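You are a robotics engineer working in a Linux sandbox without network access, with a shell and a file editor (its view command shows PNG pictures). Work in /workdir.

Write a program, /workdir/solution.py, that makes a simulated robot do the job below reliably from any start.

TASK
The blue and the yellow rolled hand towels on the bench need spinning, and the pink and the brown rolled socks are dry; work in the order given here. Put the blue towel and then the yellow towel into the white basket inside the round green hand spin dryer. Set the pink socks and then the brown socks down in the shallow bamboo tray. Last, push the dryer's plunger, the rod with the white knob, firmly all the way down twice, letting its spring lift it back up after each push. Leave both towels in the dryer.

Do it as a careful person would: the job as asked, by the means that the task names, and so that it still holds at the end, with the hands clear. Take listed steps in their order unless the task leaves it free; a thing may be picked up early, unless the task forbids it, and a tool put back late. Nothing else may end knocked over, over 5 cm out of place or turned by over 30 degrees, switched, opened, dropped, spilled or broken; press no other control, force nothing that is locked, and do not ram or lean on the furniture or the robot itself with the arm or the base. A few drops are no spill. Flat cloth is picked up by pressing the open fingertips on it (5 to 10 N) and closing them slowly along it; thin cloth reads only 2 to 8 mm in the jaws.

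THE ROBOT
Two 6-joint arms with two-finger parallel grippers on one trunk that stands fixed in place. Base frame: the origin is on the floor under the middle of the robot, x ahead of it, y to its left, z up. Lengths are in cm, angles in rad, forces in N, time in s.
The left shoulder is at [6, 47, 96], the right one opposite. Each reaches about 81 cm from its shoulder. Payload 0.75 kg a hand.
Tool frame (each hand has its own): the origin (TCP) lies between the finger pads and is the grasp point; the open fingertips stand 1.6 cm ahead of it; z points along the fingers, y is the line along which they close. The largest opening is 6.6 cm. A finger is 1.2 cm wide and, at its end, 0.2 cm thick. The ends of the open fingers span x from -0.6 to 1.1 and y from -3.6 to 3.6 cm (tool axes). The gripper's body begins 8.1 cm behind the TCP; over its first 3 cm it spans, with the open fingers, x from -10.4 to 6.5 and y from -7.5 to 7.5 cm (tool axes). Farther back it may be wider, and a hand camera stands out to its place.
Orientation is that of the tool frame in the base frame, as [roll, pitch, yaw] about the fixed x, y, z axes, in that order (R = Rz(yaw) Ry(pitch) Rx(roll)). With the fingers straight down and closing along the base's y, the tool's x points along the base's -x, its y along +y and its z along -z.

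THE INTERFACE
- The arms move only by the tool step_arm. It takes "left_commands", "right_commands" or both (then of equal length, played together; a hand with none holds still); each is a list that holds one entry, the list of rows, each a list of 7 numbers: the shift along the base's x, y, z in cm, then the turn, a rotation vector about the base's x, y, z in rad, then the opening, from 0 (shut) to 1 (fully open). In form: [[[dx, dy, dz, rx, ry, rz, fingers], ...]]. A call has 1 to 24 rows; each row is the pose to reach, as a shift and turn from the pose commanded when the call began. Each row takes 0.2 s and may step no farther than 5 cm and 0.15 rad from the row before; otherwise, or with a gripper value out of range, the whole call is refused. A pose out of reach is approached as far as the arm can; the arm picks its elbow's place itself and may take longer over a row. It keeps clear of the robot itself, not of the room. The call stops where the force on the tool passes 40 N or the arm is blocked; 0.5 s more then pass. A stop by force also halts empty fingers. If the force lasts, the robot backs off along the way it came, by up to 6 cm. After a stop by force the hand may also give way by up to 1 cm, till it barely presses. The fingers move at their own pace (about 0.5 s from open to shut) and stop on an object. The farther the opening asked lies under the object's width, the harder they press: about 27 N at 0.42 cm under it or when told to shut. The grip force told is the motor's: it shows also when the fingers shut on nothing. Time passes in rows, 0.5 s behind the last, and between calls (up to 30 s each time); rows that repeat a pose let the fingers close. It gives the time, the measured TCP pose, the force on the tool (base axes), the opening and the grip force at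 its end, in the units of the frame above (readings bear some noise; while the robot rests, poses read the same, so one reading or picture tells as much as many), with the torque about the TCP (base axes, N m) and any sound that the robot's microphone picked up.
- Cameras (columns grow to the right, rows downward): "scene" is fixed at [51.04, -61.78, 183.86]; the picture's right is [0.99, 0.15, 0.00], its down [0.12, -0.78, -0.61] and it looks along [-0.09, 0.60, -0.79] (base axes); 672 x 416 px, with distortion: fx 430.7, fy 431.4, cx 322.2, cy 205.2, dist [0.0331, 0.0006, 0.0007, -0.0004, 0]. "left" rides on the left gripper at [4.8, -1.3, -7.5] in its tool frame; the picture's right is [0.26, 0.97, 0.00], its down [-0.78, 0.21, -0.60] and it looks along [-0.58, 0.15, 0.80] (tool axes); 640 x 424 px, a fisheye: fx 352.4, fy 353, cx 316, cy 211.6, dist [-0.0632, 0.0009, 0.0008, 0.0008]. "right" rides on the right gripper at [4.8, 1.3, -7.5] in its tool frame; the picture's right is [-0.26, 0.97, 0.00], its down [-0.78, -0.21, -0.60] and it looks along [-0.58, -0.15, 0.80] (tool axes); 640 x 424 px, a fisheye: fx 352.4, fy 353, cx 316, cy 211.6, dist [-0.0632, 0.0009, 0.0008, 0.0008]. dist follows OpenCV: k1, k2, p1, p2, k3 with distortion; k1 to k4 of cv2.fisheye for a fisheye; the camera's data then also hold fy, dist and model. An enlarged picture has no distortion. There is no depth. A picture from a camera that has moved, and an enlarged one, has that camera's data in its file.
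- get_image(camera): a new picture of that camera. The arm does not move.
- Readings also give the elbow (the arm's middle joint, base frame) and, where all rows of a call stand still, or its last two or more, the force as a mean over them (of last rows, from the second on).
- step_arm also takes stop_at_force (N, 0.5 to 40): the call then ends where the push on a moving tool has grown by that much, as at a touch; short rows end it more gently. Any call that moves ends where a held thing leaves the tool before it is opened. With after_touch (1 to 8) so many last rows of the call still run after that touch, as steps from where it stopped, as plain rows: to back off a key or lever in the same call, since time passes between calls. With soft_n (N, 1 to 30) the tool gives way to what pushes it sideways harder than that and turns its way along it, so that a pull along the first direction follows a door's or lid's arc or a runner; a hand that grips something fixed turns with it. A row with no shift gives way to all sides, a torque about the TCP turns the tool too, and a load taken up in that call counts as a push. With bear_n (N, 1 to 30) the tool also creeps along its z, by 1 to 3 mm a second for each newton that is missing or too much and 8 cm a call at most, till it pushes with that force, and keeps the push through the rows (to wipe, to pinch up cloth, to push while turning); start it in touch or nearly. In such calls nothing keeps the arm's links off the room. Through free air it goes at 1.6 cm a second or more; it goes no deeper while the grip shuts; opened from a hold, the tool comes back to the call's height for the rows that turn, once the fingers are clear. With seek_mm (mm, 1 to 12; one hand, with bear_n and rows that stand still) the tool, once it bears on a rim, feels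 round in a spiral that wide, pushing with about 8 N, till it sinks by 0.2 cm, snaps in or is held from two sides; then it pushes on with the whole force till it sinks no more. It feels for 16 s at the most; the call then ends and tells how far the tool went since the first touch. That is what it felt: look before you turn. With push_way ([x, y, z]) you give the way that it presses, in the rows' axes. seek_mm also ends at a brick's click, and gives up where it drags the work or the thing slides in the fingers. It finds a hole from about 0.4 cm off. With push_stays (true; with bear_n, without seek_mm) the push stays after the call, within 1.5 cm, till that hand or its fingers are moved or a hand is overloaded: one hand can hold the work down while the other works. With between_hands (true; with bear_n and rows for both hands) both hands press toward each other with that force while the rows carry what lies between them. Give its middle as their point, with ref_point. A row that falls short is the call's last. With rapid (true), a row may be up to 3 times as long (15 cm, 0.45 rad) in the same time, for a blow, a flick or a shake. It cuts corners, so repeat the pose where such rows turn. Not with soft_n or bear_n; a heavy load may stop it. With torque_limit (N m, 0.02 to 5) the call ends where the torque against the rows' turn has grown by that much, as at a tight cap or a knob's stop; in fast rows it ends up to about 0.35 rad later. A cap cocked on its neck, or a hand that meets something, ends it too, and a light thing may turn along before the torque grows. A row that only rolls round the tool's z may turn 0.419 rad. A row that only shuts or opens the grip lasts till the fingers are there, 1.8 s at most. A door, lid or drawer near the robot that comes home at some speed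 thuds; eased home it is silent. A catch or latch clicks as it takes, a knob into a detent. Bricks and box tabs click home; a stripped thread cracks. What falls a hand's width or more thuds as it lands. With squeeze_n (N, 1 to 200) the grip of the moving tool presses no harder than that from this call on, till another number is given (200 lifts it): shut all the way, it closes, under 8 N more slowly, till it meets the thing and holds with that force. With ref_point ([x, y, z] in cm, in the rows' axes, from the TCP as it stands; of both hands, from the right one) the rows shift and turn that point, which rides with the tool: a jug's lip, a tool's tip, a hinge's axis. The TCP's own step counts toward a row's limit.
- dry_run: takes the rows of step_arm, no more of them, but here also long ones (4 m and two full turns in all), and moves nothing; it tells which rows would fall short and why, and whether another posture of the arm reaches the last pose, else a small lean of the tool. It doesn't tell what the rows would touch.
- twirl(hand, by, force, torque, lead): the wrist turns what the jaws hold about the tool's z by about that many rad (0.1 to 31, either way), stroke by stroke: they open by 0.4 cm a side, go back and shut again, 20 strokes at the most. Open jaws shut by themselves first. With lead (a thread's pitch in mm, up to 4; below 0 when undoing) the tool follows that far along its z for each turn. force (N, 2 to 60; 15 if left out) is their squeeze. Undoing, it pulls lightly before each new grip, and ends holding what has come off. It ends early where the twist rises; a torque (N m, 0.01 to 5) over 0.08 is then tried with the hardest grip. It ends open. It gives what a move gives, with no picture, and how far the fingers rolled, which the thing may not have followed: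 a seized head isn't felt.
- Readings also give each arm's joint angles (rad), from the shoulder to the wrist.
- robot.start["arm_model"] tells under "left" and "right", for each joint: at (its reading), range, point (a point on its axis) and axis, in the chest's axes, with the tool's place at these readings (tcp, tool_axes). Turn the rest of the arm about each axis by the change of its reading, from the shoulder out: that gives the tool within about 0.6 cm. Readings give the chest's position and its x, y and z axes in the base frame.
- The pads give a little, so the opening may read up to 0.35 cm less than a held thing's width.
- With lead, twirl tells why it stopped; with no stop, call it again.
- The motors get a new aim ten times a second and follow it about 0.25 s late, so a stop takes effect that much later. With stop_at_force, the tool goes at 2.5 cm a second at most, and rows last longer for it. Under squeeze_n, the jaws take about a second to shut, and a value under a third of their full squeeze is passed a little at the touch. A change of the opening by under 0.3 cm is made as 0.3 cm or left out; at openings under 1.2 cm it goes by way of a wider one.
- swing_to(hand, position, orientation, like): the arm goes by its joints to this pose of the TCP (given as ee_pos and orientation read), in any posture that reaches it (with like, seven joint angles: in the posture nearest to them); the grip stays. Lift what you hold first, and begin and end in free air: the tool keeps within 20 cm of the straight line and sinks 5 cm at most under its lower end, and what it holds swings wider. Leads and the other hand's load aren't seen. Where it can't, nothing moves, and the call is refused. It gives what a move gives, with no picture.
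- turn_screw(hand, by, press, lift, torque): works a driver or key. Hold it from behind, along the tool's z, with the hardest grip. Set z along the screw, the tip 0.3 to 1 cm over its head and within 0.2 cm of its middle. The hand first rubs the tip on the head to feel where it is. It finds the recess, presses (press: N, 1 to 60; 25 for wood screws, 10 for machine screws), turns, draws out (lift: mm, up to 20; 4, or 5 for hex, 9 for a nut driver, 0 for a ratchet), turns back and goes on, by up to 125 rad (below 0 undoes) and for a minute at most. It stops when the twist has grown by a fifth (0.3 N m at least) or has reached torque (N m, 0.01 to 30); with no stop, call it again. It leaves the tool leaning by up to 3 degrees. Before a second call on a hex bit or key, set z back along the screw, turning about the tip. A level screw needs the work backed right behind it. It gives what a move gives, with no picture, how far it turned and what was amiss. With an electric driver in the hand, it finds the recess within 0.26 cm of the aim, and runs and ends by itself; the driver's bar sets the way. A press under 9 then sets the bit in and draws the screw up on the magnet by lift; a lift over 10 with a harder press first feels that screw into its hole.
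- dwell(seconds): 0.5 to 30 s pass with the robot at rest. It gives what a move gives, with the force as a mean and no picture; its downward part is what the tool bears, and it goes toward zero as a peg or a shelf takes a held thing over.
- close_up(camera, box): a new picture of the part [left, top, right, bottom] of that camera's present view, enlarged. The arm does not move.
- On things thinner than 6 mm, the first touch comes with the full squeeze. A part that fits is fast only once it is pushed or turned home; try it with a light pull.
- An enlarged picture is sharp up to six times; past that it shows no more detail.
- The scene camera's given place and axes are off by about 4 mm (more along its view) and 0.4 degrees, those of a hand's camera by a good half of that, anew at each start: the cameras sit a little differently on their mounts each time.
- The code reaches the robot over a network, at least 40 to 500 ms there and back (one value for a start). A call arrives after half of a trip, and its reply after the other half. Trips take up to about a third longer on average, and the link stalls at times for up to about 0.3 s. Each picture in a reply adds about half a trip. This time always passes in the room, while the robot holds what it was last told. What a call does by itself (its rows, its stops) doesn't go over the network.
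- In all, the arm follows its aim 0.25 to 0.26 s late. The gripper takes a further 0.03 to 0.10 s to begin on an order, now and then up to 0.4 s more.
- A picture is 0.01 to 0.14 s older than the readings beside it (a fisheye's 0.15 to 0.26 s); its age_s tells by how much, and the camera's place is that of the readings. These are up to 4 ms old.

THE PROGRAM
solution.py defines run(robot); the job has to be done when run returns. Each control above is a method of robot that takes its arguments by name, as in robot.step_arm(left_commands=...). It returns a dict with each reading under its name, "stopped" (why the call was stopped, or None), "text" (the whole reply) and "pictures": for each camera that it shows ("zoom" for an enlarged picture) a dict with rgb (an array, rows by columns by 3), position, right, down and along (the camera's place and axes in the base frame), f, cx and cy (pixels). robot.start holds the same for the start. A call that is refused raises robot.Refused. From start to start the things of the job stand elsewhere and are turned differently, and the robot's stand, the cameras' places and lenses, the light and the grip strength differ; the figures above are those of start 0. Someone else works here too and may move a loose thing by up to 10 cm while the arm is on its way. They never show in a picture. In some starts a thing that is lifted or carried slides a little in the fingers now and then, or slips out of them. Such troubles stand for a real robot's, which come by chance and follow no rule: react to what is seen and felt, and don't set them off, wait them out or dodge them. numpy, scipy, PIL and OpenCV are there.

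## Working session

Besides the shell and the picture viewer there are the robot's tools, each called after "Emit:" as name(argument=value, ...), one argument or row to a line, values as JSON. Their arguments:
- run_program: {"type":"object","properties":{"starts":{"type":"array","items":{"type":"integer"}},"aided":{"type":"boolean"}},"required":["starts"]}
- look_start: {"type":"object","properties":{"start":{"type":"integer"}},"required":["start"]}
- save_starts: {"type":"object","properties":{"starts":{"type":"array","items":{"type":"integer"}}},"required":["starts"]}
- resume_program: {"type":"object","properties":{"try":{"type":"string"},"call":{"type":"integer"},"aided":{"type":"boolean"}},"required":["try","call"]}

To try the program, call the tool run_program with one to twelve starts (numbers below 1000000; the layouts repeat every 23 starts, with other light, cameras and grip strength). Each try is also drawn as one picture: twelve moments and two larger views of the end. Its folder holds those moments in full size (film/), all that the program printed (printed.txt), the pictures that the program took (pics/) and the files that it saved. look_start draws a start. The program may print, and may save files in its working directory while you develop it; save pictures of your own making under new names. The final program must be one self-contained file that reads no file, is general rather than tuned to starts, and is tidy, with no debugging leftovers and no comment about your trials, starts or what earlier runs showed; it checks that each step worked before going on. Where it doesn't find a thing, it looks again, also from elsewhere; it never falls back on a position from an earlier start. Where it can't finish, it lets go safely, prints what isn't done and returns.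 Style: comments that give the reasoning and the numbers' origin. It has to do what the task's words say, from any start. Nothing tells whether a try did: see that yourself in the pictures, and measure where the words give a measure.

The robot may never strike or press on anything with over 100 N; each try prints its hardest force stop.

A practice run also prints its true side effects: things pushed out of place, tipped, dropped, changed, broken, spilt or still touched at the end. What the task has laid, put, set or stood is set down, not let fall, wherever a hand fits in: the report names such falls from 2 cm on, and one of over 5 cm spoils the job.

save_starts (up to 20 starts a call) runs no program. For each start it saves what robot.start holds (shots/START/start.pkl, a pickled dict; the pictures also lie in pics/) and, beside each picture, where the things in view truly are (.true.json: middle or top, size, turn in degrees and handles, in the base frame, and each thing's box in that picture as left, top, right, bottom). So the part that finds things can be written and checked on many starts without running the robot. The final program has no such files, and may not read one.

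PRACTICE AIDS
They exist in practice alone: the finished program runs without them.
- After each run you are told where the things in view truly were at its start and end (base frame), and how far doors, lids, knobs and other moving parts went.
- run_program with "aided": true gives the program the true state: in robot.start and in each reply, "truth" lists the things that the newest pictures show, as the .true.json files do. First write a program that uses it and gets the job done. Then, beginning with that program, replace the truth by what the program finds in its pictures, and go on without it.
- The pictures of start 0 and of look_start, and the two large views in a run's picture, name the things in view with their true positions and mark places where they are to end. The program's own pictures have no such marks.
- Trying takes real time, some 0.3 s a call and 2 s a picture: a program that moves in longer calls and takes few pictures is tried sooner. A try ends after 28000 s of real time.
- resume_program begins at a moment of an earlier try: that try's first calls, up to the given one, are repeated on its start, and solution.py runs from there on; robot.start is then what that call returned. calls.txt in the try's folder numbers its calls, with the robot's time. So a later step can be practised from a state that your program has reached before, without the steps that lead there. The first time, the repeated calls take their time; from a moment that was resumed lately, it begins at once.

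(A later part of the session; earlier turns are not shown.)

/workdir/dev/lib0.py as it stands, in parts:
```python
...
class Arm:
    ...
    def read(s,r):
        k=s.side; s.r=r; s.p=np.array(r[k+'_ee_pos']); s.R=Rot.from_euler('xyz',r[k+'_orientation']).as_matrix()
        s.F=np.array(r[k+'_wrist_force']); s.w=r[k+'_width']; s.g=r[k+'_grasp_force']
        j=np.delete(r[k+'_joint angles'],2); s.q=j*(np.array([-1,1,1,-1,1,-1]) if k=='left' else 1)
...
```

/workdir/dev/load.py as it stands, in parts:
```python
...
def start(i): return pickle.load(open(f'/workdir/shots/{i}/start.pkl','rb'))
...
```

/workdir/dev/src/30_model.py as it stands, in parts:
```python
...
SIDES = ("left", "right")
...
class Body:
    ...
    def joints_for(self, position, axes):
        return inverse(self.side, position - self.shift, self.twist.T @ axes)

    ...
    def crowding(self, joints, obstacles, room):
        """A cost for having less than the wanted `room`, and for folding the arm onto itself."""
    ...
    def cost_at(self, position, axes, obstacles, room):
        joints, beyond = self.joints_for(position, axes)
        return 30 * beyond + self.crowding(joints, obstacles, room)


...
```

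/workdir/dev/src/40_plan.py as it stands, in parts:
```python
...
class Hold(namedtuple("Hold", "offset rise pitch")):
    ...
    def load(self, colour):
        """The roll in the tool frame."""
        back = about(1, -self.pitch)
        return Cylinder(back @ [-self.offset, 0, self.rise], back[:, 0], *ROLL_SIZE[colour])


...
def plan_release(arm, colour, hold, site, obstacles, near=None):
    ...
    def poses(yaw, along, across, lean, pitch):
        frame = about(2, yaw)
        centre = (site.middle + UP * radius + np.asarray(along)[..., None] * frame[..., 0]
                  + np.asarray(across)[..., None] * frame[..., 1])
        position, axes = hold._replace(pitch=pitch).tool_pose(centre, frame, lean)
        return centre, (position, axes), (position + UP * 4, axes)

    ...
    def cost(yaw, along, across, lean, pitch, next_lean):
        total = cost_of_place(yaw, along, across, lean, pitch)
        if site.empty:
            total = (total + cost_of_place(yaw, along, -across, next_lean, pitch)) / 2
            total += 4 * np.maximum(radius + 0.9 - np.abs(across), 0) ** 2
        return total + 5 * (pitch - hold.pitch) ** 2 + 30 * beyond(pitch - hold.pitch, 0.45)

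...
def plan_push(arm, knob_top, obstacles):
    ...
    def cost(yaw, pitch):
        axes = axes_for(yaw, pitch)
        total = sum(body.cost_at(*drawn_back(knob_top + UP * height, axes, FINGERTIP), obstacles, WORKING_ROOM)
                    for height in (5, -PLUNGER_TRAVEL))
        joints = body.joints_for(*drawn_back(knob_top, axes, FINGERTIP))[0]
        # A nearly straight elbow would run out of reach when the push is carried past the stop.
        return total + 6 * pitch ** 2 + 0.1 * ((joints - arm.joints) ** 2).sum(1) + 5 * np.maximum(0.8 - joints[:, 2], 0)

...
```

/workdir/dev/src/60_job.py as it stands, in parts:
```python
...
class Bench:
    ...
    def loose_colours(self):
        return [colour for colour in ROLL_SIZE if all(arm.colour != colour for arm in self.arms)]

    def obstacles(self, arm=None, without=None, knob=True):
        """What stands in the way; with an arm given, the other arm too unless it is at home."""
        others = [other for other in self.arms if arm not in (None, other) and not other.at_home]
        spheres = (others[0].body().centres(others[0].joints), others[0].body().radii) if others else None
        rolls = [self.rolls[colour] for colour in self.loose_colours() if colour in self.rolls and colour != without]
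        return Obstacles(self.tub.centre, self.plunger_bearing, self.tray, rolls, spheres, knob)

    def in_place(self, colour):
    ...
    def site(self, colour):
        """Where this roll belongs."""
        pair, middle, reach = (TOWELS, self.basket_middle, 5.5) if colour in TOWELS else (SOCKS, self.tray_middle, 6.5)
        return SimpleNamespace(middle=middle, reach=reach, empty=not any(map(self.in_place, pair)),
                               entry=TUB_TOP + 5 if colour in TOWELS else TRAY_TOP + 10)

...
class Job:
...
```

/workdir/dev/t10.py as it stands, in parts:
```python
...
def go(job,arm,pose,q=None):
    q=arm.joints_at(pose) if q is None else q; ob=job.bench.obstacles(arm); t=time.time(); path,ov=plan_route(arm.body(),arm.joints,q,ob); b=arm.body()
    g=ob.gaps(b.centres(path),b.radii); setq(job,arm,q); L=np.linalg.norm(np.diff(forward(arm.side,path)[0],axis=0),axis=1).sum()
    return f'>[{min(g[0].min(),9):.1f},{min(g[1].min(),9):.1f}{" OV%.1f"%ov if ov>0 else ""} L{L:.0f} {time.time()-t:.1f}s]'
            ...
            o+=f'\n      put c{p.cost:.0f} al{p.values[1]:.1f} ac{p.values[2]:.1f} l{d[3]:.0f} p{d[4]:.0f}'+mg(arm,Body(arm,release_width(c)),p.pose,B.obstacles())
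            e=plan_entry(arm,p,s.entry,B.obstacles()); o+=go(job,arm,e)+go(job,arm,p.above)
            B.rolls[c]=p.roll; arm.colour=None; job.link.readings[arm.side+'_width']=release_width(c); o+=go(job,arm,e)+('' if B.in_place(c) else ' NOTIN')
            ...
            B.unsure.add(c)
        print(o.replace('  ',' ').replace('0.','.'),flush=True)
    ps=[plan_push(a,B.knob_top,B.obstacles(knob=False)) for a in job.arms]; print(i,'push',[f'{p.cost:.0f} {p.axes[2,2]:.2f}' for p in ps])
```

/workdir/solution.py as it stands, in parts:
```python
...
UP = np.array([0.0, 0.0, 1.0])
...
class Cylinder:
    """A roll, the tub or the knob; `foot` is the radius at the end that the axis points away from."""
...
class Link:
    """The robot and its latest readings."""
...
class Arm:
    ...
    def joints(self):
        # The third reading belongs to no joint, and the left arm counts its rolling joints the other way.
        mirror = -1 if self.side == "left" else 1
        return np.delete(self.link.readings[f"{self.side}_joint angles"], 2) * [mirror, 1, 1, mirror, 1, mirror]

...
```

```bash
cd /workdir/dev; python3 - <<'E'
s=open('src/30_model.py').read()
s=s.replace('''        joints, beyond = self.joints_for(position, axes)
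        return 30 * beyond + self.crowding(joints, obstacles, room)''','''        joints, excess = self.joints_for(position, axes)
        # With a nearly straight elbow the arm follows its aim poorly and reads large forces.
        return 30 * excess + 10 * np.maximum(0.8 - joints[..., 2], 0) ** 2 + self.crowding(joints, obstacles, room)''')
open('src/30_model.py','w').write(s)
s=open('src/40_plan.py').read()
s=s.replace("centre = (site.middle + UP * radius + np","centre = (site.middle + UP * (radius + 0.3) + np")
s=s.replace("np.maximum(radius + 0.9 - np.abs(across), 0)","np.maximum(radius + 1.1 - np.abs(across), 0)")
s=s.replace('''        # A nearly straight elbow would run out of reach when the push is carried past the stop.
        return total + 6 * pitch ** 2 + 0.1 * ((joints - arm.joints) ** 2).sum(1) + 5 * np.maximum(0.8 - joints[:, 2], 0)''','''        return total + 6 * pitch ** 2 + 0.1 * ((joints - arm.joints) ** 2).sum(1)''')
open('src/40_plan.py','w').write(s)
s=open('src/60_job.py').read()
s=s.replace('''        rolls = [self.rolls[colour] for colour in self.loose_colours() if colour in self.rolls and colour != without]
''','''        # A finger may brush a roll that lies in the basket or the tray, so such a roll counts as thinner.
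        rolls = [Cylinder(roll.centre, roll.axis, roll.radius - 0.7 * self.in_place(colour), roll.half)
                 for colour, roll in self.rolls.items() if colour in self.loose_colours() and colour != without]
''')
open('src/60_job.py','w').write(s)
s=open('t10.py').read().replace(".replace('0.','.')","").replace("o+=go(job,arm,e)+go(job,arm,p.above)","o+=go(job,arm,e)+go(job,arm,p.above)")
s=s.replace('''return f'>[{min(g[0].min(),9):.1f},{min(g[1].min(),9):.1f}{" OV%.1f"%ov if ov>0 else ""} L{L:.0f} {time.time()-t:.1f}s]\'''','''return f'>[{g[0].min():.1f},{g[1].min():.1f} OV{ov:.1f} L{L:.0f}]' if ov>0 or g[0].min()<1.2 or L>80 else '>\'''')
s=s.replace("\\n      "," |")
open('t10.py','w').write(s)
E
cat > tail.py <<'E'


# ---- DEV RECORDER
import pickle as _pk, time as _tm, traceback as _tb
_LOG=[]; _J=[None]
_call=Link.call
def _rec(self,control,**a):
    r=_call(self,control,**a); j=_J[0]
    e=dict(control=control,args=a if control!='step_arm' else {k:(len(v[0]) if 'commands' in k else v) for k,v in a.items()},n=len(_LOG)+1,
           stack=[f.name for f in _tb.extract_stack()[:-1] if f.name not in('send','follow','persist','work','run','<module>','_run','call')][-5:],
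           readings={k:v for k,v in self.readings.items() if k not in('pictures','text','truth','arm_model')},truth=r.get('truth'),stopped=r['stopped'])
    if 'pictures' in r and r['pictures']:
        k,p=next(iter(r['pictures'].items())); p=dict(p); p['png']=cv2.imencode('.png',p.pop('rgb'))[1]; e['pic']=p
    if j: e['state']=dict(arms=[dict(shift=x.shift,twist=x.twist,aim=x.aim,colour=x.colour,hold=x.hold and tuple(x.hold),pose=x.pose) for x in j.arms],
        rolls={c:(x.centre,x.axis) for c,x in j.bench.rolls.items()},unsure=set(j.bench.unsure),tub=j.bench.tub and j.bench.tub.centre,tray=j.bench.tray,plunger=j.bench.plunger_bearing)
    _LOG.append(e); return r
Link.call=_rec
_init=Job.__init__
def _i(self,robot): _init(self,robot); _J[0]=self
Job.__init__=_i
_NOTES=[]
def _note(name,f):
    def g(*a,**k):
        r=f(*a,**k); _NOTES.append((len(_LOG),name,{k:v for k,v in vars(r).items() if k not in('roll','hold')}|({'hold':tuple(r.hold)} if hasattr(r,'hold') else {}))); return r
    return g
plan_grasp,plan_release,plan_handover,plan_push,plan_view=[_note(f.__name__,f) for f in (plan_grasp,plan_release,plan_handover,plan_push,plan_view)]
_print=print
def print(*a): _print(f'[{len(_LOG)}]',*[str(x)[:170] for x in a])
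_run=run
def run(robot):
    try: _run(robot)
    finally: _pk.dump((robot.start.get('truth'),_LOG,_NOTES),open('rec.pkl','wb'))
E
cat > build.sh <<'E'
#!/bin/bash
cd /workdir/dev; cat src/*.py > ../solution.py; [ "$1" = dev ] && cat tail.py >> ../solution.py; python3 -c "import ast;ast.parse(open('../solution.py').read())"; wc -l ../solution.py
E
chmod +x build.sh; ./build.sh dev
export OMP_NUM_THREADS=1 OPENBLAS_NUM_THREADS=1; python3 t10.py 3 4 5 6 7 8 9 10 11 12 > o1.txt 2>&1 & python3 t10.py 13 14 15 16 17 18 19 20 21 22 > o2.txt 2>&1; wait; grep -v -E ' (pi|br) [0-9]s l c[0-2] .*put c[0-3] [^[]*$' o1.txt o2.txt -h
```

```text
1549 ../solution.py
3 bl 3s r c7 k-11 l28 p-23 o-0.3 u1.2(b0.0 r2.9 l7.1 f-0.0 e0.5)> |put c1 al-0.8 ac-3.1 l-19 p-16(b0.0 r2.7 l9.0 f1.0 e0.9)>>>
3 ye 1s l c0 k-0 l-2 p-17 o3.9 u0.2(b0.0 r9.0 l6.7 f0.5 e0.8)>> |HO 1s c1 at[ -4. 32. 106.] zg[-0.5 -0.8 -0.1] zt[ 0.6 0.5 -0.6] p0>>> |put c3 al1.0 ac-3.1 l-16 p-9(b0.0 r2.0 l0.5 f0.0 e1.5)>>[1.1,3.5 OV0.0 L39]>
3 push ['1434 -0.62', '0 -1.00']
4 bl 2s r c0 k1 l-3 p-17 o0.2 u0.2(b0.0 r3.0 l2.6 f0.5 e0.8)> |put c1 al-0.8 ac3.0 l17 p-13(b0.0 r2.2 l9.0 f0.2 e1.7)>>>
4 ye 1s l c0 k-0 l1 p-17 o3.9 u0.2(b0.0 r8.4 l2.3 f0.6 e0.8)>> |HO 1s c0 at[-1. 40. 97.] zg[-0.4 -0.9 -0.2] zt[ 0.6 0.6 -0.5] p-0>>> |put c3 al1.0 ac3.1 l17 p-9(b0.0 r2.0 l0.4 f0.0 e1.5)>>[1.1,3.4 OV0.0 L33]>
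4 push ['1234 -0.62', '0 -1.00']
5 bl 2s r c0 k-0 l0 p-0 o0.0 u0.2(b0.0 r6.1 l6.1 f0.6 e1.4)> |put c2 al-0.3 ac3.1 l17 p-12(b0.0 r2.2 l7.8 f0.2 e1.7)>>>
5 ye 1s r c7 k18 l-22 p-58 o2.0 u0.7(b0.0 r2.2 l5.2 f0.2 e0.6)> |put c11 al-2.1 ac2.8 l11 p-32(b0.0 r0.3 l0.4 f1.0 e2.0)>>[0.6,2.2 OV0.0 L86]>[0.6,2.1 OV0.0 L42]
5 push ['2064 -0.62', '0 -1.00']
6 bl 2s r c0 k-0 l2 p-11 o0.1 u0.2(b0.0 r3.4 l8.5 f0.5 e0.9)> |put c1 al-0.9 ac3.1 l18 p-14(b0.0 r2.3 l9.0 f0.1 e1.4)>>>
6 ye 1s l c0 k1 l2 p4 o-3.9 u0.2(b0.0 r9.0 l1.1 f0.5 e1.0)>> |HO 1s c1 at[ -3. 33. 102.] zg[-0.3 -0.9 0.2] zt[ 0.4 0.6 -0.6] p-5>>> |put c3 al0.8 ac-3.2 l-17 p-10(b0.0 r1.9 l0.5 f0.0 e1.6)>>>
6 push ['1234 -0.62', '0 -1.00']
7 bl 2s r c0 k0 l1 p-9 o0.1 u0.2(b0.0 r3.0 l3.1 f0.6 e0.9)> |put c1 al-0.8 ac3.1 l18 p-14(b0.0 r2.3 l9.0 f0.2 e1.6)>>>
7 ye 1s l c0 k-1 l1 p22 o-3.9 u0.2(b0.0 r9.0 l0.9 f0.8 e0.8)>> |HO 1s c0 at[ 5. 35. 98.] zg[-0.4 -0.9 -0.2] zt[ 0.2 0.7 -0.7] p3>>> |put c3 al0.7 ac-3.2 l-16 p-10(b0.0 r1.9 l0.5 f0.0 e1.7)>>>
7 push ['1595 -0.62', '0 -1.00']
8 bl 2s r c0 k0 l-3 p-8 o0.0 u0.2(b0.0 r3.3 l2.9 f0.5 e0.9)> |put c1 al-0.8 ac3.0 l18 p-15(b0.0 r2.3 l9.0 f0.2 e1.7)>>>
8 ye 1s l c0 k-0 l-2 p-7 o3.9 u0.2(b0.0 r9.0 l3.1 f0.5 e0.9)>> |HO 1s c0 at[ 2. 28. 101.] zg[-0.5 -0.9 0.1] zt[ 0.4 0.7 -0.6] p7>>> |put c4 al1.1 ac-3.2 l-16 p-9(b0.0 r1.9 l0.5 f0.0 e1.5)>>[1.0,3.6 OV0.0 L27]>
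8 push ['1234 -0.62', '0 -1.00']
9 bl 2s r c0 k0 l-0 p-0 o0.0 u0.2(b0.0 r4.8 l3.5 f0.6 e1.3)> |put c2 al-0.3 ac3.1 l17 p-12(b0.0 r2.2 l9.0 f0.2 e2.0)>>>
9 ye 2s r c4 k-11 l20 p-39 o1.4 u0.8(b0.0 r2.2 l3.3 f0.2 e1.1)> |put c3 al-1.3 ac3.5 l18 p-13(b0.0 r2.0 l0.8 f0.7 e1.6)>>[1.0,2.8 OV0.0 L30]>
9 push ['1752 -0.62', '0 -1.00']
10 bl 2s r c2 k-5 l16 p-19 o-0.1 u0.6(b0.0 r3.4 l3.5 f0.2 e0.6)> |put c1 al-0.9 ac-3.1 l-20 p-16(b0.0 r2.5 l9.0 f0.5 e1.4)>>>
10 ye 1s l c1 k0 l-3 p-32 o4.0 u0.2(b0.0 r9.0 l1.9 f0.5 e0.8)>> |HO 1s c1 at[ -5. 32. 109.] zg[ 0.1 -0.9 -0.4] zt[ 0.5 0.7 -0.5] p3>>> |put c3 al1.0 ac-3.1 l-16 p-9(b0.0 r2.0 l0.5 f0.0 e1.3)>>[1.1,3.5 OV0.0 L30]>
10 push ['413 -0.62', '3 -0.87']
11 bl 4s l c0 k-1 l4 p-15 o0.3 u0.2(b0.0 r2.9 l2.2 f0.5 e1.8)> |put c5 al-1.4 ac-3.0 l-16 p-27(b0.0 r1.5 l9.0 f0.3 e0.7)>>>
11 ye 2s l c5 k9 l-26 p-21 o-0.2 u1.0(b0.0 r2.8 l4.6 f-0.0 e0.6)> |put c4 al-0.8 ac3.9 l25 p-24(b0.0 r1.5 l0.6 f0.6 e0.6)>>[1.1,3.1 OV0.0 L53]>
11 push ['566 -0.62', '0 -0.99']
12 bl 2s r c2 k4 l-18 p-6 o0.3 u0.7(b0.0 r2.9 l6.2 f0.1 e0.7)> |put c1 al-0.8 ac-3.1 l-19 p-13(b0.0 r2.3 l7.5 f0.6 e1.8)>>>
12 ye 1s l c2 k-6 l-19 p20 o-3.9 u0.7(b0.0 r3.2 l4.3 f0.2 e0.6)>> |HO 1s c0 at[ 0. 36. 98.] zg[-0.4 -0.5 -0.7] zt[0.9 0.3 0. ] p-2>>> |put c3 al0.7 ac3.2 l16 p-10(b0.0 r2.0 l0.5 f0.0 e1.7)>>>
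12 push ['1234 -0.62', '0 -1.00']
13 bl 4s l c0 k-0 l0 p-1 o3.9 u0.2(b0.0 r8.3 l3.1 f0.6 e1.6)> |HO 2s c1 at[ -2. 29. 108.] zg[-0.6 -0.7 -0.4] zt[ 0.8 0.6 -0.2] p-2>>> |put c2 al0.6 ac-3.0 l-16 p-12(b0.0 r2.1 l9.0 f0.0 e1.3)>>>
13 ye 2s l c0 k0 l-3 p-24 o0.2 u0.2(b0.0 r3.8 l5.2 f0.5 e0.8)>> |put c7 al-0.7 ac-3.9 l-19 p-28(b0.0 r0.9 l0.3 f0.1 e0.6)>>[1.2,3.4 OV0.0 L76]>[1.2,1.3 OV0.0 L69]
13 push ['685 -0.62', '0 -1.00']
14 bl 2s r c0 k0 l0 p-0 o-0.0 u0.2(b0.0 r4.6 l4.6 f0.6 e1.4)> |put c2 al-0.5 ac3.0 l17 p-13(b0.0 r2.3 l9.0 f0.2 e1.8)>>>
14 ye 1s r c0 k0 l-1 p-18 o0.2 u0.2(b0.0 r3.0 l3.3 f0.6 e0.8)> |put c2 al-0.3 ac-3.4 l-18 p-10(b0.0 r2.0 l0.6 f0.1 e1.9)>>>
14 push ['2064 -0.62', '0 -1.00']
15 bl 2s r c0 k0 l0 p0 o-0.0 u0.2(b0.0 r3.6 l3.5 f0.6 e1.1)> |put c2 al-0.4 ac3.1 l18 p-13(b0.0 r2.3 l9.0 f0.2 e2.1)>>>
15 ye 1s r c1 k1 l-6 p-44 o0.9 u0.2(b0.0 r2.8 l2.5 f0.5 e1.0)> |put c4 al-1.3 ac3.3 l17 p-18(b0.0 r1.8 l0.5 f0.2 e1.6)>>[0.9,2.8 OV0.0 L41]>
15 push ['1962 -0.62', '0 -1.00']
16 bl 2s r c1 k-2 l9 p-35 o0.6 u0.4(b0.0 r4.5 l7.2 f0.4 e0.7)> |put c2 al-1.1 ac3.1 l18 p-14(b0.0 r2.4 l9.0 f0.3 e0.9)>>[1.2,12.8 OV0.0 L39]>
16 ye 1s l c0 k-0 l-5 p20 o-4.0 u0.2(b0.0 r5.5 l3.9 f0.5 e0.8)>> |HO 1s c1 at[ -5. 20. 110.] zg[ 0.1 -0.9 -0.3] zt[ 0.5 0.7 -0.5] p-2>>> |put c3 al0.4 ac-3.3 l-16 p-11(b0.0 r1.9 l0.5 f0.0 e0.8)>>>
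16 push ['1365 -0.62', '1 -0.95']
17 bl 1s l c0 k-0 l0 p-1 o4.0 u0.2(b0.0 r8.6 l2.1 f0.6 e1.0)> |HO 1s c1 at[ -6. 19. 111.] zg[-0.3 -1.  0. ] zt[ 0.3 0.9 -0.3] p2>>> |put c3 al0.4 ac3.0 l16 p-12(b0.0 r2.1 l9.0 f0.0 e0.9)>>>
17 ye 1s l c1 k-5 l-9 p24 o-3.9 u0.3(b0.0 r9.0 l0.8 f0.5 e0.7)>> |HO 2s c1 at[ -5. 21. 112.] zg[-0.1 -0.8 -0.5] zt[ 0.3 0.9 -0.4] p4>>> |put c3 al1.0 ac-3.2 l-16 p-9(b0.0 r1.9 l0.5 f0.0 e1.0)>>[1.1,3.6 OV0.0 L30]>
17 push ['1251 -0.62', '1 -0.96']
18 bl 2s r c2 k-3 l17 p-23 o-1.0 u0.7(b0.0 r2.7 l0.8 f0.2 e0.7)> |put c1 al-0.8 ac3.1 l20 p-20(b0.0 r2.8 l9.0 f0.5 e1.5)>>>
18 ye 2s l c0 k-0 l-0 p-0 o3.9 u0.2(b0.0 r4.4 l3.0 f0.6 e1.0)>> |HO 1s c1 at[ -5. 21. 110.] zg[-0.2 -1.  0.2] zt[ 0.2 0.8 -0.6] p1>>> |put c3 al1.0 ac3.1 l16 p-9(b0.0 r1.9 l0.5 f0.0 e1.0)>>[1.1,3.5 OV0.0 L38]>
18 push ['1074 -0.62', '0 -1.00']
19 bl 2s r c1 k-3 l8 p-44 o0.4 u0.3(b0.0 r2.6 l1.3 f0.4 e0.7)> |put c3 al-1.4 ac-3.0 l-17 p-19(b0.0 r2.0 l7.1 f0.3 e1.5)>>[1.0,8.5 OV0.0 L47]>
19 ye 1s l c0 k0 l-2 p13 o-4.0 u0.2(b0.0 r9.0 l2.6 f0.7 e0.8)>> |HO 2s c1 at[ -6. 29. 106.] zg[-0.1 -1. -0.2] zt[ 0.4 0.7 -0.5] p-7>>> |put c3 al0.6 ac3.3 l16 p-11(b0.0 r1.9 l0.5 f0.0 e1.3)>>>
19 push ['1074 -0.62', '0 -1.00']
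20 bl 3s r c0 k-2 l3 p-17 o0.3 u0.2(b0.0 r2.9 l2.7 f0.5 e1.6)> |put c1 al-0.9 ac3.0 l17 p-13(b0.0 r2.3 l9.0 f0.2 e1.7)>>>
20 ye SETBACK no hand can bring the yellow roll to its place
20 push ['669 -0.62', '0 -1.00']
21 bl 3s l c0 k-1 l5 p-2 o0.4 u0.3(b0.0 r5.1 l0.9 f0.5 e2.1)> |put c2 al-0.9 ac3.1 l15 p-15(b0.0 r1.8 l9.0 f0.3 e0.8)>>>
21 ye 2s l c0 k0 l3 p-29 o0.4 u0.2(b0.0 r2.9 l9.0 f0.5 e1.1)> |put c3 al-0.7 ac-3.3 l-19 p-15(b0.0 r2.1 l0.5 f0.1 e0.8)>>>
21 push ['0 -0.99', '24 -0.63']
22 bl 2s r c4 k-5 l24 p-15 o0.3 u1.0(b0.0 r2.6 l4.5 f0.0 e0.6)> |put c1 al-0.8 ac3.1 l17 p-13(b0.0 r2.5 l9.0 f0.9 e1.3)>>>
22 ye 1s l c1 k-4 l3 p38 o-3.9 u0.3(b0.0 r9.0 l0.9 f1.0 e0.7)>> |HO 1s c0 at[-4. 35. 97.] zg[-0.2 -0.8 -0.6] zt[ 0.9 0.5 -0. ] p0>>> |put c3 al0.8 ac-3.1 l-16 p-10(b0.0 r2.0 l0.5 f0.0 e1.4)>>>
22 push ['1471 -0.62', '0 -0.99']
```

Emit:
run_program(
  starts=[4],
  aided=true,
)

```text
start 4: the program ran to its end; ended at 298 s after 141 calls; force stops 2, the hardest at 43 N; side effects: none; picture: runs/007_start4/film.png
truly, at the start (base frame, cm): rolled hand towel middle [36.9, 6.8, 87.1], turned 110.0 degrees; hand spin dryer middle [40.5, -21.3, 95.0], turned -90.0 degrees; rolled hand towel middle [59.3, 6.6, 87.1], turned 63.0 degrees; rolled sock pair middle [32.2, 17.3, 87.7], turned -39.0 degrees; bamboo tray top [52.0, 25.0, 85.4], turned -90.0 degrees; rolled sock pair middle [34.2, 37.7, 87.7], turned 124.0 degrees; spinner plunger middle [40.5, -36.5, 105.5], slid to -0.0 (shut 0.0, open 7.0); hand spinner basket middle [40.5, -20.0, 94.7], turned to -0.0 degrees (shut 0.0, open 360.0); bamboo tray middle [52.0, 25.0, 85.9], turned -90.0 degrees
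truly, at the end (base frame, cm): rolled hand towel middle [42.3, -24.3, 91.9]; hand spin dryer middle [40.5, -21.3, 95.0], turned -90.0 degrees; rolled hand towel middle [35.5, -14.1, 97.7]; rolled sock pair middle [51.4, 20.3, 88.3]; rolled sock pair middle [51.7, 27.3, 88.3]; spinner plunger middle [40.5, -36.5, 105.5], slid to -0.0 (shut 0.0, open 7.0); hand spinner basket middle [40.5, -20.0, 94.7], turned to 16814.1 degrees (shut 0.0, open 360.0); bamboo tray middle [52.0, 25.0, 85.9], turned -90.0 degrees
truly, parts that move: spinner plunger slides from 0 (shut) to 70 (open) mm: -0 at the start, -0 to 69.7 on the way, -0 at the end; hand spinner basket turns from 0 (shut) to 360 (open) degrees: -0 at the start, -0 to 16815.9 on the way, 16814.1 at the end; hot towel cabinet switch turns from -10 (shut) to 10 (open) degrees: -10 at the start, -10 to -10 on the way, -10 at the end; ultrasonic cleaner start button slides from 0 (shut) to 3 (open) mm: -0 at the start, -0 to -0 on the way, -0 at the end; hot towel cabinet door turns from 0 (shut) to 100 (open) degrees: 0 at the start, 0 to 0 on the way, 0 at the end; ultrasonic cleaner lid turns from 0 (shut) to 105 (open) degrees: -0 at the start, -0 to -0 on the way, -0 at the end
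[40] deliver yellow: stopped in row 6 (right hand): the arm was blocked; the commanded pose is now the measured one
[49] deliver yellow: the right hand doesn't see the yellow roll
[141] Done.
```

View /workdir/runs/007_start4/film.png

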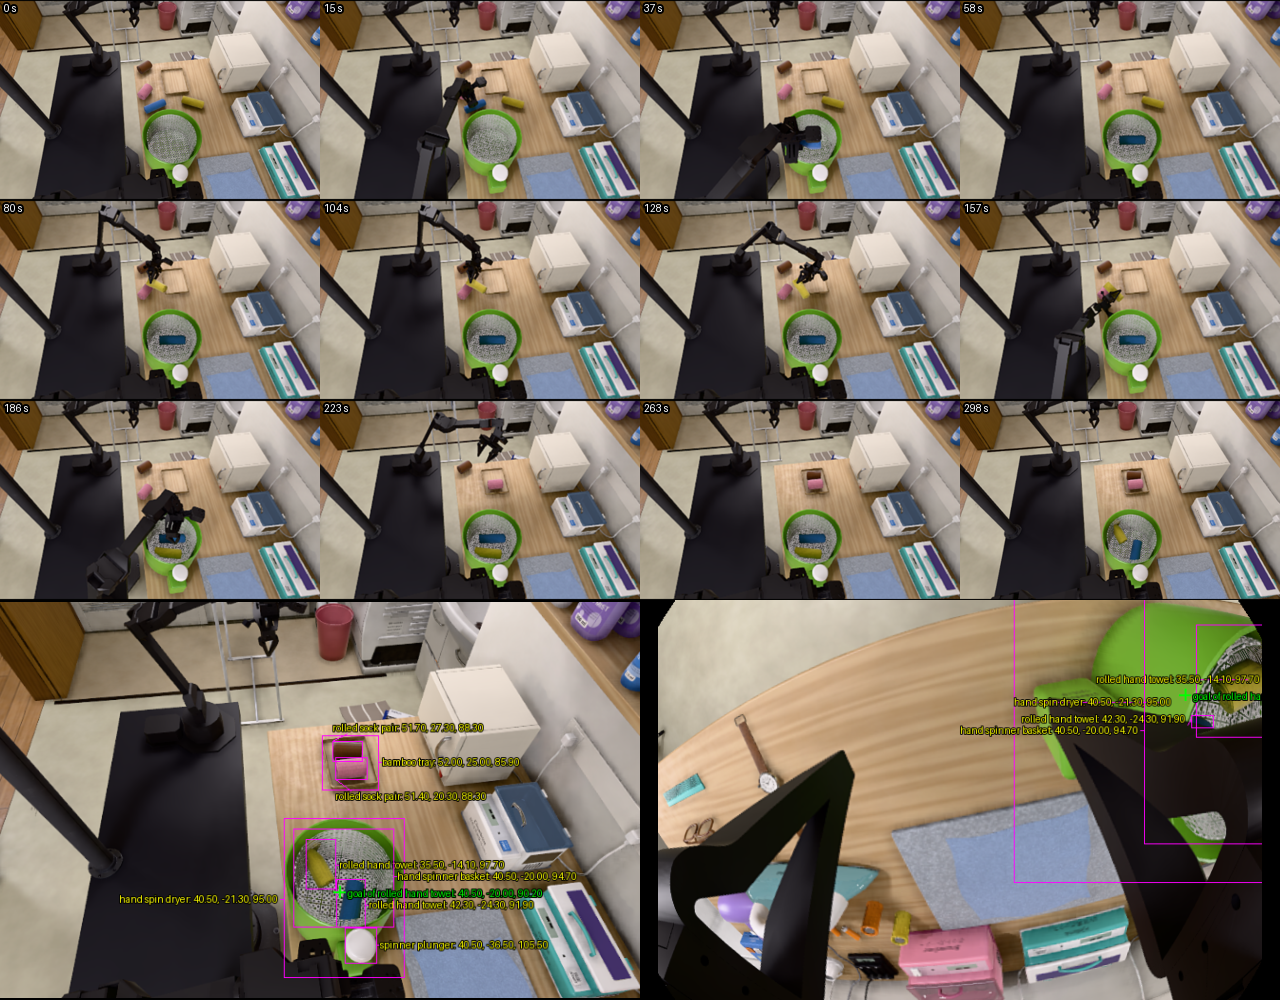

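```bash
cd /workdir/dev; ls ../runs/007_start4 ../runs/007_start4/film; cat > rec.py <<'E'
from load import *
import sys
def rec(n):
    d=glob.glob(f'/workdir/runs/{int(n):03d}_*')[0]; return pickle.load(open(d+'/rec.pkl','rb'))
def pic(e):
    p=dict(e['pic']); p['rgb']=cv2.imdecode(p['png'],1); return p
E
cat > r.py <<'E'
from rec import *
T0,L,N=rec(sys.argv[1]); a,b=(int(sys.argv[2]),int(sys.argv[3])) if len(sys.argv)>2 else (0,9999)
f=lambda v,d=1:' '.join(f'{x:.{d}f}' for x in v)
for k,e in enumerate(L):
    if not a<=e['n']<=b: continue
    r=e['readings']; s=e.get('state'); o=f"{e['n']} {r['t']:.0f}s {'/'.join(e['stack'][-3:])}"
    nx=L[min(k+1,len(L)-1)]['state']
    if e['control']=='step_arm':
        sd='left' if 'left_commands' in e['args'] else 'right'; i=SIDES.index(sd)
        o+=f" {sd[0]}x{e['args'][sd+'_commands']} at {f(s['arms'][i]['pose'][0])} w{r[sd+'_width']:.1f} F {f(r[sd+'_wrist_force'],0)}"+(' STOP' if e['stopped'] else '')
    elif e['args'].get('camera') in SIDES:
        i=SIDES.index(e['args']['camera']); A=nx['arms'][i]
        o+=f" {e['args']['camera'][0]} shift {f(A['shift'])} twist {f(np.degrees(Rotation.from_matrix(A['twist']).as_rotvec()))}"
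    if e['control']!='step_arm':
        for c,(p,ax) in nx['rolls'].items():
            if c not in s['rolls'] or np.linalg.norm(p-s['rolls'][c][0])>.05 : o+=f" {c[:2]}({f(p[:2])})"
        if nx['unsure']!=s['unsure']: o+=' unsure='+','.join(c[:2] for c in nx['unsure'])
        if nx['tray'] is not None and (s['tray'] is None or (nx['tray']!=s['tray']).any()): o+=f" tray({f(nx['tray'],2)})"
        if nx['tub'] is not None and (s['tub'] is None or (nx['tub']!=s['tub']).any()): o+=f" tub({f(nx['tub'][:2])})"
    print(o)
    for n,name,v in N:
        if n==e['n'] and len(sys.argv)>4: print('     ',name,f"c{v['cost']:.1f}",f(v['values'],2) if 'values' in v else '', 'pos '+f(v['pose'][0]) if 'pose' in v else '')
E
python3 r.py 7
```

```text
../runs/007_start4:
calls.txt
film
film.png
pics
printed.txt
rec.pkl
solution.py

../runs/007_start4/film:
00_0s.png
01_15s.png
02_37s.png
03_58s.png
04_80s.png
05_104s.png
06_128s.png
07_157s.png
08_186s.png
09_223s.png
10_263s.png
11_298s.png
1 0s survey/pictures/scene_picture tray(51.25 24.25 1.57) tub(40.3 -20.4)
2 0s survey/glance/scene_picture bl(36.8 6.3) ye(59.0 6.2) pi(32.1 17.0) br(34.0 36.8) unsure=
3 0s locate/glance/scene_picture
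4 6s travel/travel_to/travel rx7 at 30.7 -26.0 121.5 w6.6 F -14 -4 -15
5 6s inspect/look/hand_picture r shift 0.5 -0.8 0.1 twist -2.4 1.8 1.1 pi(32.0 17.1) br(34.0 36.9)
6 15s travel/travel_to/travel rx14 at 34.7 5.3 95.4 w6.6 F 3 7 7
7 15s pick/look/hand_picture r shift 0.5 -0.6 -0.4 twist -3.8 0.1 -1.1 bl(36.3 6.4) ye(59.1 6.3) pi(32.1 16.7)
8 18s pick/pick/move_to rx3 at 35.2 5.9 91.7 w6.6 F 2 5 6
9 18s pick/look/hand_picture r shift 0.5 -0.6 -0.4 twist -3.8 -0.2 -0.8 bl(36.1 6.3) ye(59.2 6.3) pi(32.3 16.8)
10 20s pick/settle_at/move_to rx4 at 35.8 6.1 86.9 w6.6 F -12 -23 -1
11 23s pick/grip/set_fingers rx1 at 35.9 6.2 86.9 w1.7 F -9 -16 0
12 25s pick/pick/move_to rx6 at 34.1 5.4 95.0 w1.4 F -2 -3 -9
13 30s travel/travel_to/travel rx10 at 41.4 -17.5 110.1 w1.4 F 14 12 9
14 30s put_away/glance/scene_picture
15 30s put_away/look/hand_picture r shift 0.2 -0.5 -0.3 twist -2.6 1.2 -0.1 ye(59.4 6.3)
16 37s lay_down/travel_to/travel rx13 at 33.8 -27.9 116.3 w1.4 F 2 0 8
17 40s lay_down/travel_to/travel rx12 at 41.6 -17.6 96.7 w1.4 F 0 2 7
18 41s lay_down/settle_at/move_to rx4 at 41.4 -17.5 92.7 w1.4 F 3 2 7
19 42s put_away/lay_down/set_fingers rx1 at 41.3 -17.4 92.7 w5.2 F -0 -2 2
20 44s put_away/lay_down/move_to rx5 at 41.3 -17.6 96.9 w5.2 F -1 0 -10
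21 49s put_away/travel_to/travel rx10 at 41.5 -17.6 109.8 w5.2 F -12 -10 -10
22 50s deliver/put_away/set_fingers rx1 at 41.5 -17.5 109.8 w6.6 F -4 -4 -2
23 50s put_away/look/hand_picture r shift 0.1 -0.5 -0.2 twist -2.2 1.6 -0.5 bl(41.5 -17.5) ye(59.3 6.4) unsure=
24 50s locate/glance/scene_picture
25 58s travel/go_home/travel rx10 at 30.2 -47.5 115.6 w6.6 F 12 1 9
26 61s travel/travel_to/travel lx10 at 32.2 17.6 109.5 w6.6 F -14 10 -8
27 61s inspect/look/hand_picture l shift 0.4 0.3 -0.9 twist 1.2 -0.6 0.9 ye(58.9 5.8) pi(32.2 17.1)
28 66s travel/travel_to/travel lx8 at 53.3 9.1 95.4 w6.6 F -18 16 -4
29 66s pick/look/hand_picture l shift 0.2 -0.2 -0.4 twist -0.9 -1.6 1.4 ye(59.5 6.4)
30 68s pick/pick/move_to lx4 at 54.8 9.1 91.7 w6.6 F 3 -2 7
31 68s pick/look/hand_picture l shift 0.2 -0.3 -0.4 twist -1.2 -2.0 1.3 ye(59.3 6.5)
32 70s pick/settle_at/move_to lx4 at 55.9 8.3 87.4 w6.6 F -21 15 0
33 73s pick/grip/set_fingers lx1 at 56.0 8.2 87.4 w1.4 F -12 10 -0
34 75s pick/pick/move_to lx6 at 53.1 10.0 94.6 w1.3 F 22 -16 2
35 80s travel/travel_to/travel lx11 at 37.8 18.4 96.0 w1.3 F 13 -4 -5
36 86s hand_over/travel_to/travel rx19 at 36.6 11.0 100.3 w6.6 F -3 -4 4
37 86s deliver/hand_over/hand_picture r shift 0.1 -0.5 -0.2 twist -2.2 1.6 -0.5
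38 90s hand_over/settle_at/move_to rx9 at 40.0 9.4 101.1 w6.6 F -17 -17 -2
39 90s deliver/hand_over/hand_picture r shift 0.1 -0.5 -0.2 twist -2.2 1.6 -0.5
40 92s hand_over/settle_at/move_to rx6 at 37.6 12.5 98.9 w6.6 F -6 -3 -1 STOP
41 93s _run_code/recover/set_fingers rx1 at 37.7 12.4 98.9 w6.6 F -7 -7 -1
42 95s _run_code/recover/move_to rx5 at 37.9 12.7 103.0 w6.6 F 2 5 -6
43 96s _run_code/recover/set_fingers lx1 at 37.8 18.5 96.1 w1.3 F 0 0 1
44 97s _run_code/recover/move_to lx1 at 37.8 18.5 96.1 w1.3 F -0 0 1
45 104s hand_over/go_home/travel rx19 at 30.6 -47.6 117.9 w6.6 F 12 1 9
46 106s travel/go_home/travel rx1 at 30.1 -47.7 115.7 w6.6 F 12 -1 10
47 108s travel/travel_to/travel lx6 at 37.9 12.9 96.3 w1.3 F -15 6 2
48 115s hand_over/travel_to/travel rx18 at 35.6 6.9 104.7 w6.6 F -8 -23 -7
49 115s deliver/hand_over/hand_picture r shift 0.1 -0.5 -0.2 twist -2.2 1.6 -0.5
50 117s _run_code/recover/set_fingers rx1 at 35.5 7.0 104.7 w6.6 F -8 -25 -6
51 118s _run_code/recover/move_to rx1 at 35.5 7.0 104.8 w6.6 F -7 -23 -6
52 119s _run_code/recover/set_fingers lx1 at 37.8 12.9 96.3 w1.2 F -6 2 2
53 121s _run_code/recover/move_to lx4 at 41.3 16.3 97.3 w1.2 F -18 5 2
54 128s hand_over/go_home/travel rx17 at 30.6 -47.5 118.0 w6.6 F 12 0 10
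55 130s travel/go_home/travel rx1 at 30.0 -47.7 115.6 w6.6 F 10 -2 11
56 132s travel/travel_to/travel lx4 at 36.5 14.3 96.7 w1.2 F 16 -6 -2
57 139s hand_over/travel_to/travel rx20 at 34.6 -17.9 115.3 w6.6 F -5 -12 -5
58 143s hand_over/travel_to/travel rx19 at 33.3 6.3 98.9 w6.6 F 0 3 4
59 143s deliver/hand_over/hand_picture r shift 0.1 -0.5 -0.2 twist -2.2 1.6 -0.5
60 145s hand_over/settle_at/move_to rx5 at 32.2 6.6 93.2 w6.6 F -2 -15 5
61 145s deliver/hand_over/hand_picture r shift 0.1 -0.5 -0.2 twist -2.2 1.6 -0.5
62 148s hand_over/settle_at/move_to rx7 at 38.6 10.9 93.2 w6.6 F -8 -18 6
63 151s hand_over/grip/set_fingers rx1 at 38.8 11.0 93.0 w1.4 F -4 -12 3
64 152s deliver/hand_over/set_fingers lx1 at 36.3 14.4 96.7 w6.6 F 1 0 -5
65 154s deliver/hand_over/move_to lx5 at 40.2 18.8 100.9 w6.6 F -15 5 -2
66 157s hand_over/go_home/travel lx11 at 30.2 46.5 114.9 w6.6 F 10 -2 6
67 162s travel/travel_to/travel rx19 at 45.0 -6.8 116.2 w1.1 F 1 -1 -9
68 167s travel/travel_to/travel rx19 at 41.1 -23.8 112.0 w1.1 F -1 -2 -9
69 167s put_away/glance/scene_picture
70 167s put_away/look/hand_picture r shift 0.0 -0.7 0.2 twist -2.0 1.1 -0.6 bl(41.6 -17.3)
71 174s lay_down/travel_to/travel rx13 at 40.2 -24.1 97.5 w1.1 F 2 1 5
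72 175s lay_down/settle_at/move_to rx5 at 40.3 -23.7 92.7 w1.1 F 4 2 6
73 176s put_away/lay_down/set_fingers rx1 at 40.2 -23.6 92.6 w5.2 F 4 4 6
74 178s put_away/lay_down/move_to rx4 at 40.8 -23.4 96.5 w5.2 F -1 -0 -9
75 182s put_away/travel_to/travel rx11 at 41.1 -23.6 111.4 w5.2 F -4 -3 -7
76 183s deliver/put_away/set_fingers rx1 at 41.2 -23.6 111.4 w6.6 F -6 -6 -11
77 183s put_away/look/hand_picture r shift -0.2 -0.7 0.1 twist -1.9 0.4 -0.7 bl(41.8 -16.6) ye(38.8 -22.4)
78 183s locate/glance/scene_picture ye(38.6 -23.8) unsure=
79 183s locate/glance/scene_picture
80 183s _run_code/deliver/scene_picture tray(52.25 23.75 1.57)
81 192s travel/go_home/travel rx9 at 30.4 -47.7 117.9 w6.6 F 10 -1 10
82 196s travel/travel_to/travel lx18 at 32.3 17.1 95.2 w6.6 F 2 -1 6
83 196s pick/look/hand_picture l shift 0.2 -0.1 -0.6 twist -0.8 -2.1 0.8 pi(32.2 17.0)
84 198s deliver/pick/move_to lx2 at 32.2 16.8 93.1 w6.6 F 2 -2 5
85 198s pick/look/hand_picture l shift 0.2 -0.2 -0.7 twist -0.9 -2.0 0.8 pi(32.3 17.3)
86 200s deliver/pick/move_to lx2 at 32.3 17.3 93.0 w6.6 F 10 -12 -0
87 201s pick/settle_at/move_to lx6 at 32.4 17.3 87.9 w6.6 F 1 -2 6
88 204s pick/grip/set_fingers lx1 at 32.4 17.3 87.7 w2.4 F -4 5 3
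89 206s deliver/pick/move_to lx6 at 32.3 17.5 96.2 w2.1 F 0 0 -9
90 211s travel/travel_to/travel lx18 at 52.1 20.3 96.0 w2.1 F -7 4 -1
91 211s put_away/glance/scene_picture tray(51.25 24.25 1.57)
92 211s put_away/look/hand_picture l shift 0.2 -0.2 -0.3 twist -0.9 -2.0 0.8
93 214s lay_down/travel_to/travel lx3 at 51.3 20.2 92.7 w2.1 F 4 -2 5
94 215s lay_down/settle_at/move_to lx4 at 51.2 20.5 88.6 w2.1 F 3 -2 6
95 216s put_away/lay_down/set_fingers lx1 at 51.2 20.4 88.3 w6.5 F 1 -0 3
96 218s put_away/lay_down/move_to lx5 at 51.2 20.5 92.7 w6.5 F -1 0 -7
97 223s travel/travel_to/travel lx11 at 44.0 24.4 108.2 w6.5 F -22 6 -10
98 223s inspect/look/hand_picture l shift 0.3 0.1 -0.3 twist 2.6 -1.9 1.4 pi(52.2 20.8) unsure= tray(52.43 25.80 1.24)
99 223s locate/glance/scene_picture
100 223s _run_code/deliver/scene_picture tray(51.68 23.55 1.57)
101 230s travel/travel_to/travel lx13 at 40.4 29.9 101.7 w6.5 F 16 -6 3
102 233s travel/travel_to/travel lx12 at 34.1 36.8 95.3 w6.5 F 12 -4 3
103 233s pick/look/hand_picture l shift 0.1 -0.3 -0.2 twist 2.1 -1.8 0.6 br(34.1 37.1)
104 235s deliver/pick/move_to lx3 at 34.1 37.1 92.9 w6.5 F 0 -1 6
105 235s pick/look/hand_picture l shift 0.1 -0.3 -0.3 twist 2.0 -1.6 0.5 br(34.3 37.2)
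106 238s pick/settle_at/move_to lx5 at 34.6 37.3 87.8 w6.5 F 2 -0 6
107 240s pick/grip/set_fingers lx1 at 34.4 37.3 87.6 w2.6 F -2 1 3
108 242s deliver/pick/move_to lx5 at 34.1 37.2 96.3 w2.3 F 1 1 -9
109 247s travel/travel_to/travel lx19 at 51.7 27.9 96.1 w2.2 F -18 7 -5
110 247s put_away/glance/scene_picture tray(51.68 24.05 1.57)
111 247s put_away/look/hand_picture l shift 0.4 -0.2 -0.9 twist 5.0 -3.4 1.2 pi(52.0 20.8)
112 250s lay_down/travel_to/travel lx2 at 51.8 27.9 92.5 w2.2 F 2 -2 5
113 251s lay_down/settle_at/move_to lx4 at 51.7 28.0 88.7 w2.2 F 1 -1 5
114 252s put_away/lay_down/set_fingers lx1 at 51.7 28.0 88.5 w6.5 F 4 0 5
115 254s put_away/lay_down/move_to lx5 at 51.7 28.2 92.7 w6.5 F 1 0 -8
116 259s travel/travel_to/travel lx13 at 42.4 26.9 107.4 w6.5 F -4 1 -7
117 259s inspect/look/hand_picture l shift 0.2 -0.2 -0.8 twist 3.0 -1.2 1.6 pi(52.0 20.3) br(52.6 27.1) unsure= tray(52.95 25.48 1.20)
118 259s pump/glance/scene_picture
119 263s travel/go_home/travel lx7 at 30.2 46.6 114.7 w6.5 F 9 -2 11
120 266s travel/travel_to/travel rx9 at 40.2 -36.9 115.1 w6.6 F -15 -5 -12
121 266s find_knob/look/hand_picture r shift -0.5 -0.6 0.1 twist -1.0 2.1 -0.7 bl(42.0 -16.9) ye(38.9 -22.0)
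122 270s pump/push_down/set_fingers rx1 at 40.0 -36.7 115.0 w1.5 F -10 -2 -5
123 271s push_down/settle_at/move_to rx5 at 39.7 -37.5 110.9 w1.5 F 16 6 10
124 272s push_down/settle_at/move_to rx2 at 40.0 -37.3 110.4 w1.5 F -1 1 6
125 274s pump/push_down/move_to rx4 at 39.9 -37.3 104.0 w1.5 F 5 1 28
126 275s pump/push_down/move_to rx1 at 39.9 -37.3 103.2 w1.5 F -9 -3 16
127 276s pump/push_down/move_to rx1 at 39.9 -37.3 102.6 w1.5 F 4 2 32
128 277s pump/push_down/move_to rx1 at 39.9 -37.3 103.3 w1.5 F -6 0 15 STOP
129 280s pump/settle_at/move_to rx10 at 40.1 -37.1 113.4 w1.5 F -16 -3 -13
130 281s _run_code/pump/set_fingers rx1 at 40.1 -37.1 113.5 w6.6 F -11 -2 -7
131 281s find_knob/look/hand_picture r shift -0.6 -0.6 0.1 twist -1.2 1.9 -1.1 ye(48.2 -21.1)
132 284s pump/push_down/set_fingers rx1 at 39.9 -37.1 113.5 w1.5 F -6 -2 -3
133 286s push_down/settle_at/move_to rx3 at 39.9 -37.4 110.7 w1.5 F 16 5 9
134 287s pump/push_down/move_to rx5 at 39.9 -37.4 103.6 w1.6 F -6 -3 30
135 288s pump/push_down/move_to rx1 at 39.9 -37.3 102.7 w1.5 F -16 -8 18
136 289s pump/push_down/move_to rx1 at 40.0 -37.4 102.3 w1.5 F -1 -4 33
137 290s pump/push_down/move_to rx1 at 39.9 -37.4 103.3 w1.5 F -6 -1 14 STOP
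138 293s pump/settle_at/move_to rx10 at 39.8 -37.2 113.5 w1.5 F -14 -4 -13
139 294s _run_code/pump/set_fingers rx1 at 39.9 -37.3 113.5 w6.6 F 2 -0 3
140 294s find_knob/look/hand_picture r shift -0.6 -0.6 0.1 twist -1.1 1.9 -1.0
141 298s withdraw/go_home/travel rx9 at 29.3 -47.7 115.7 w6.6 F 10 1 7
```

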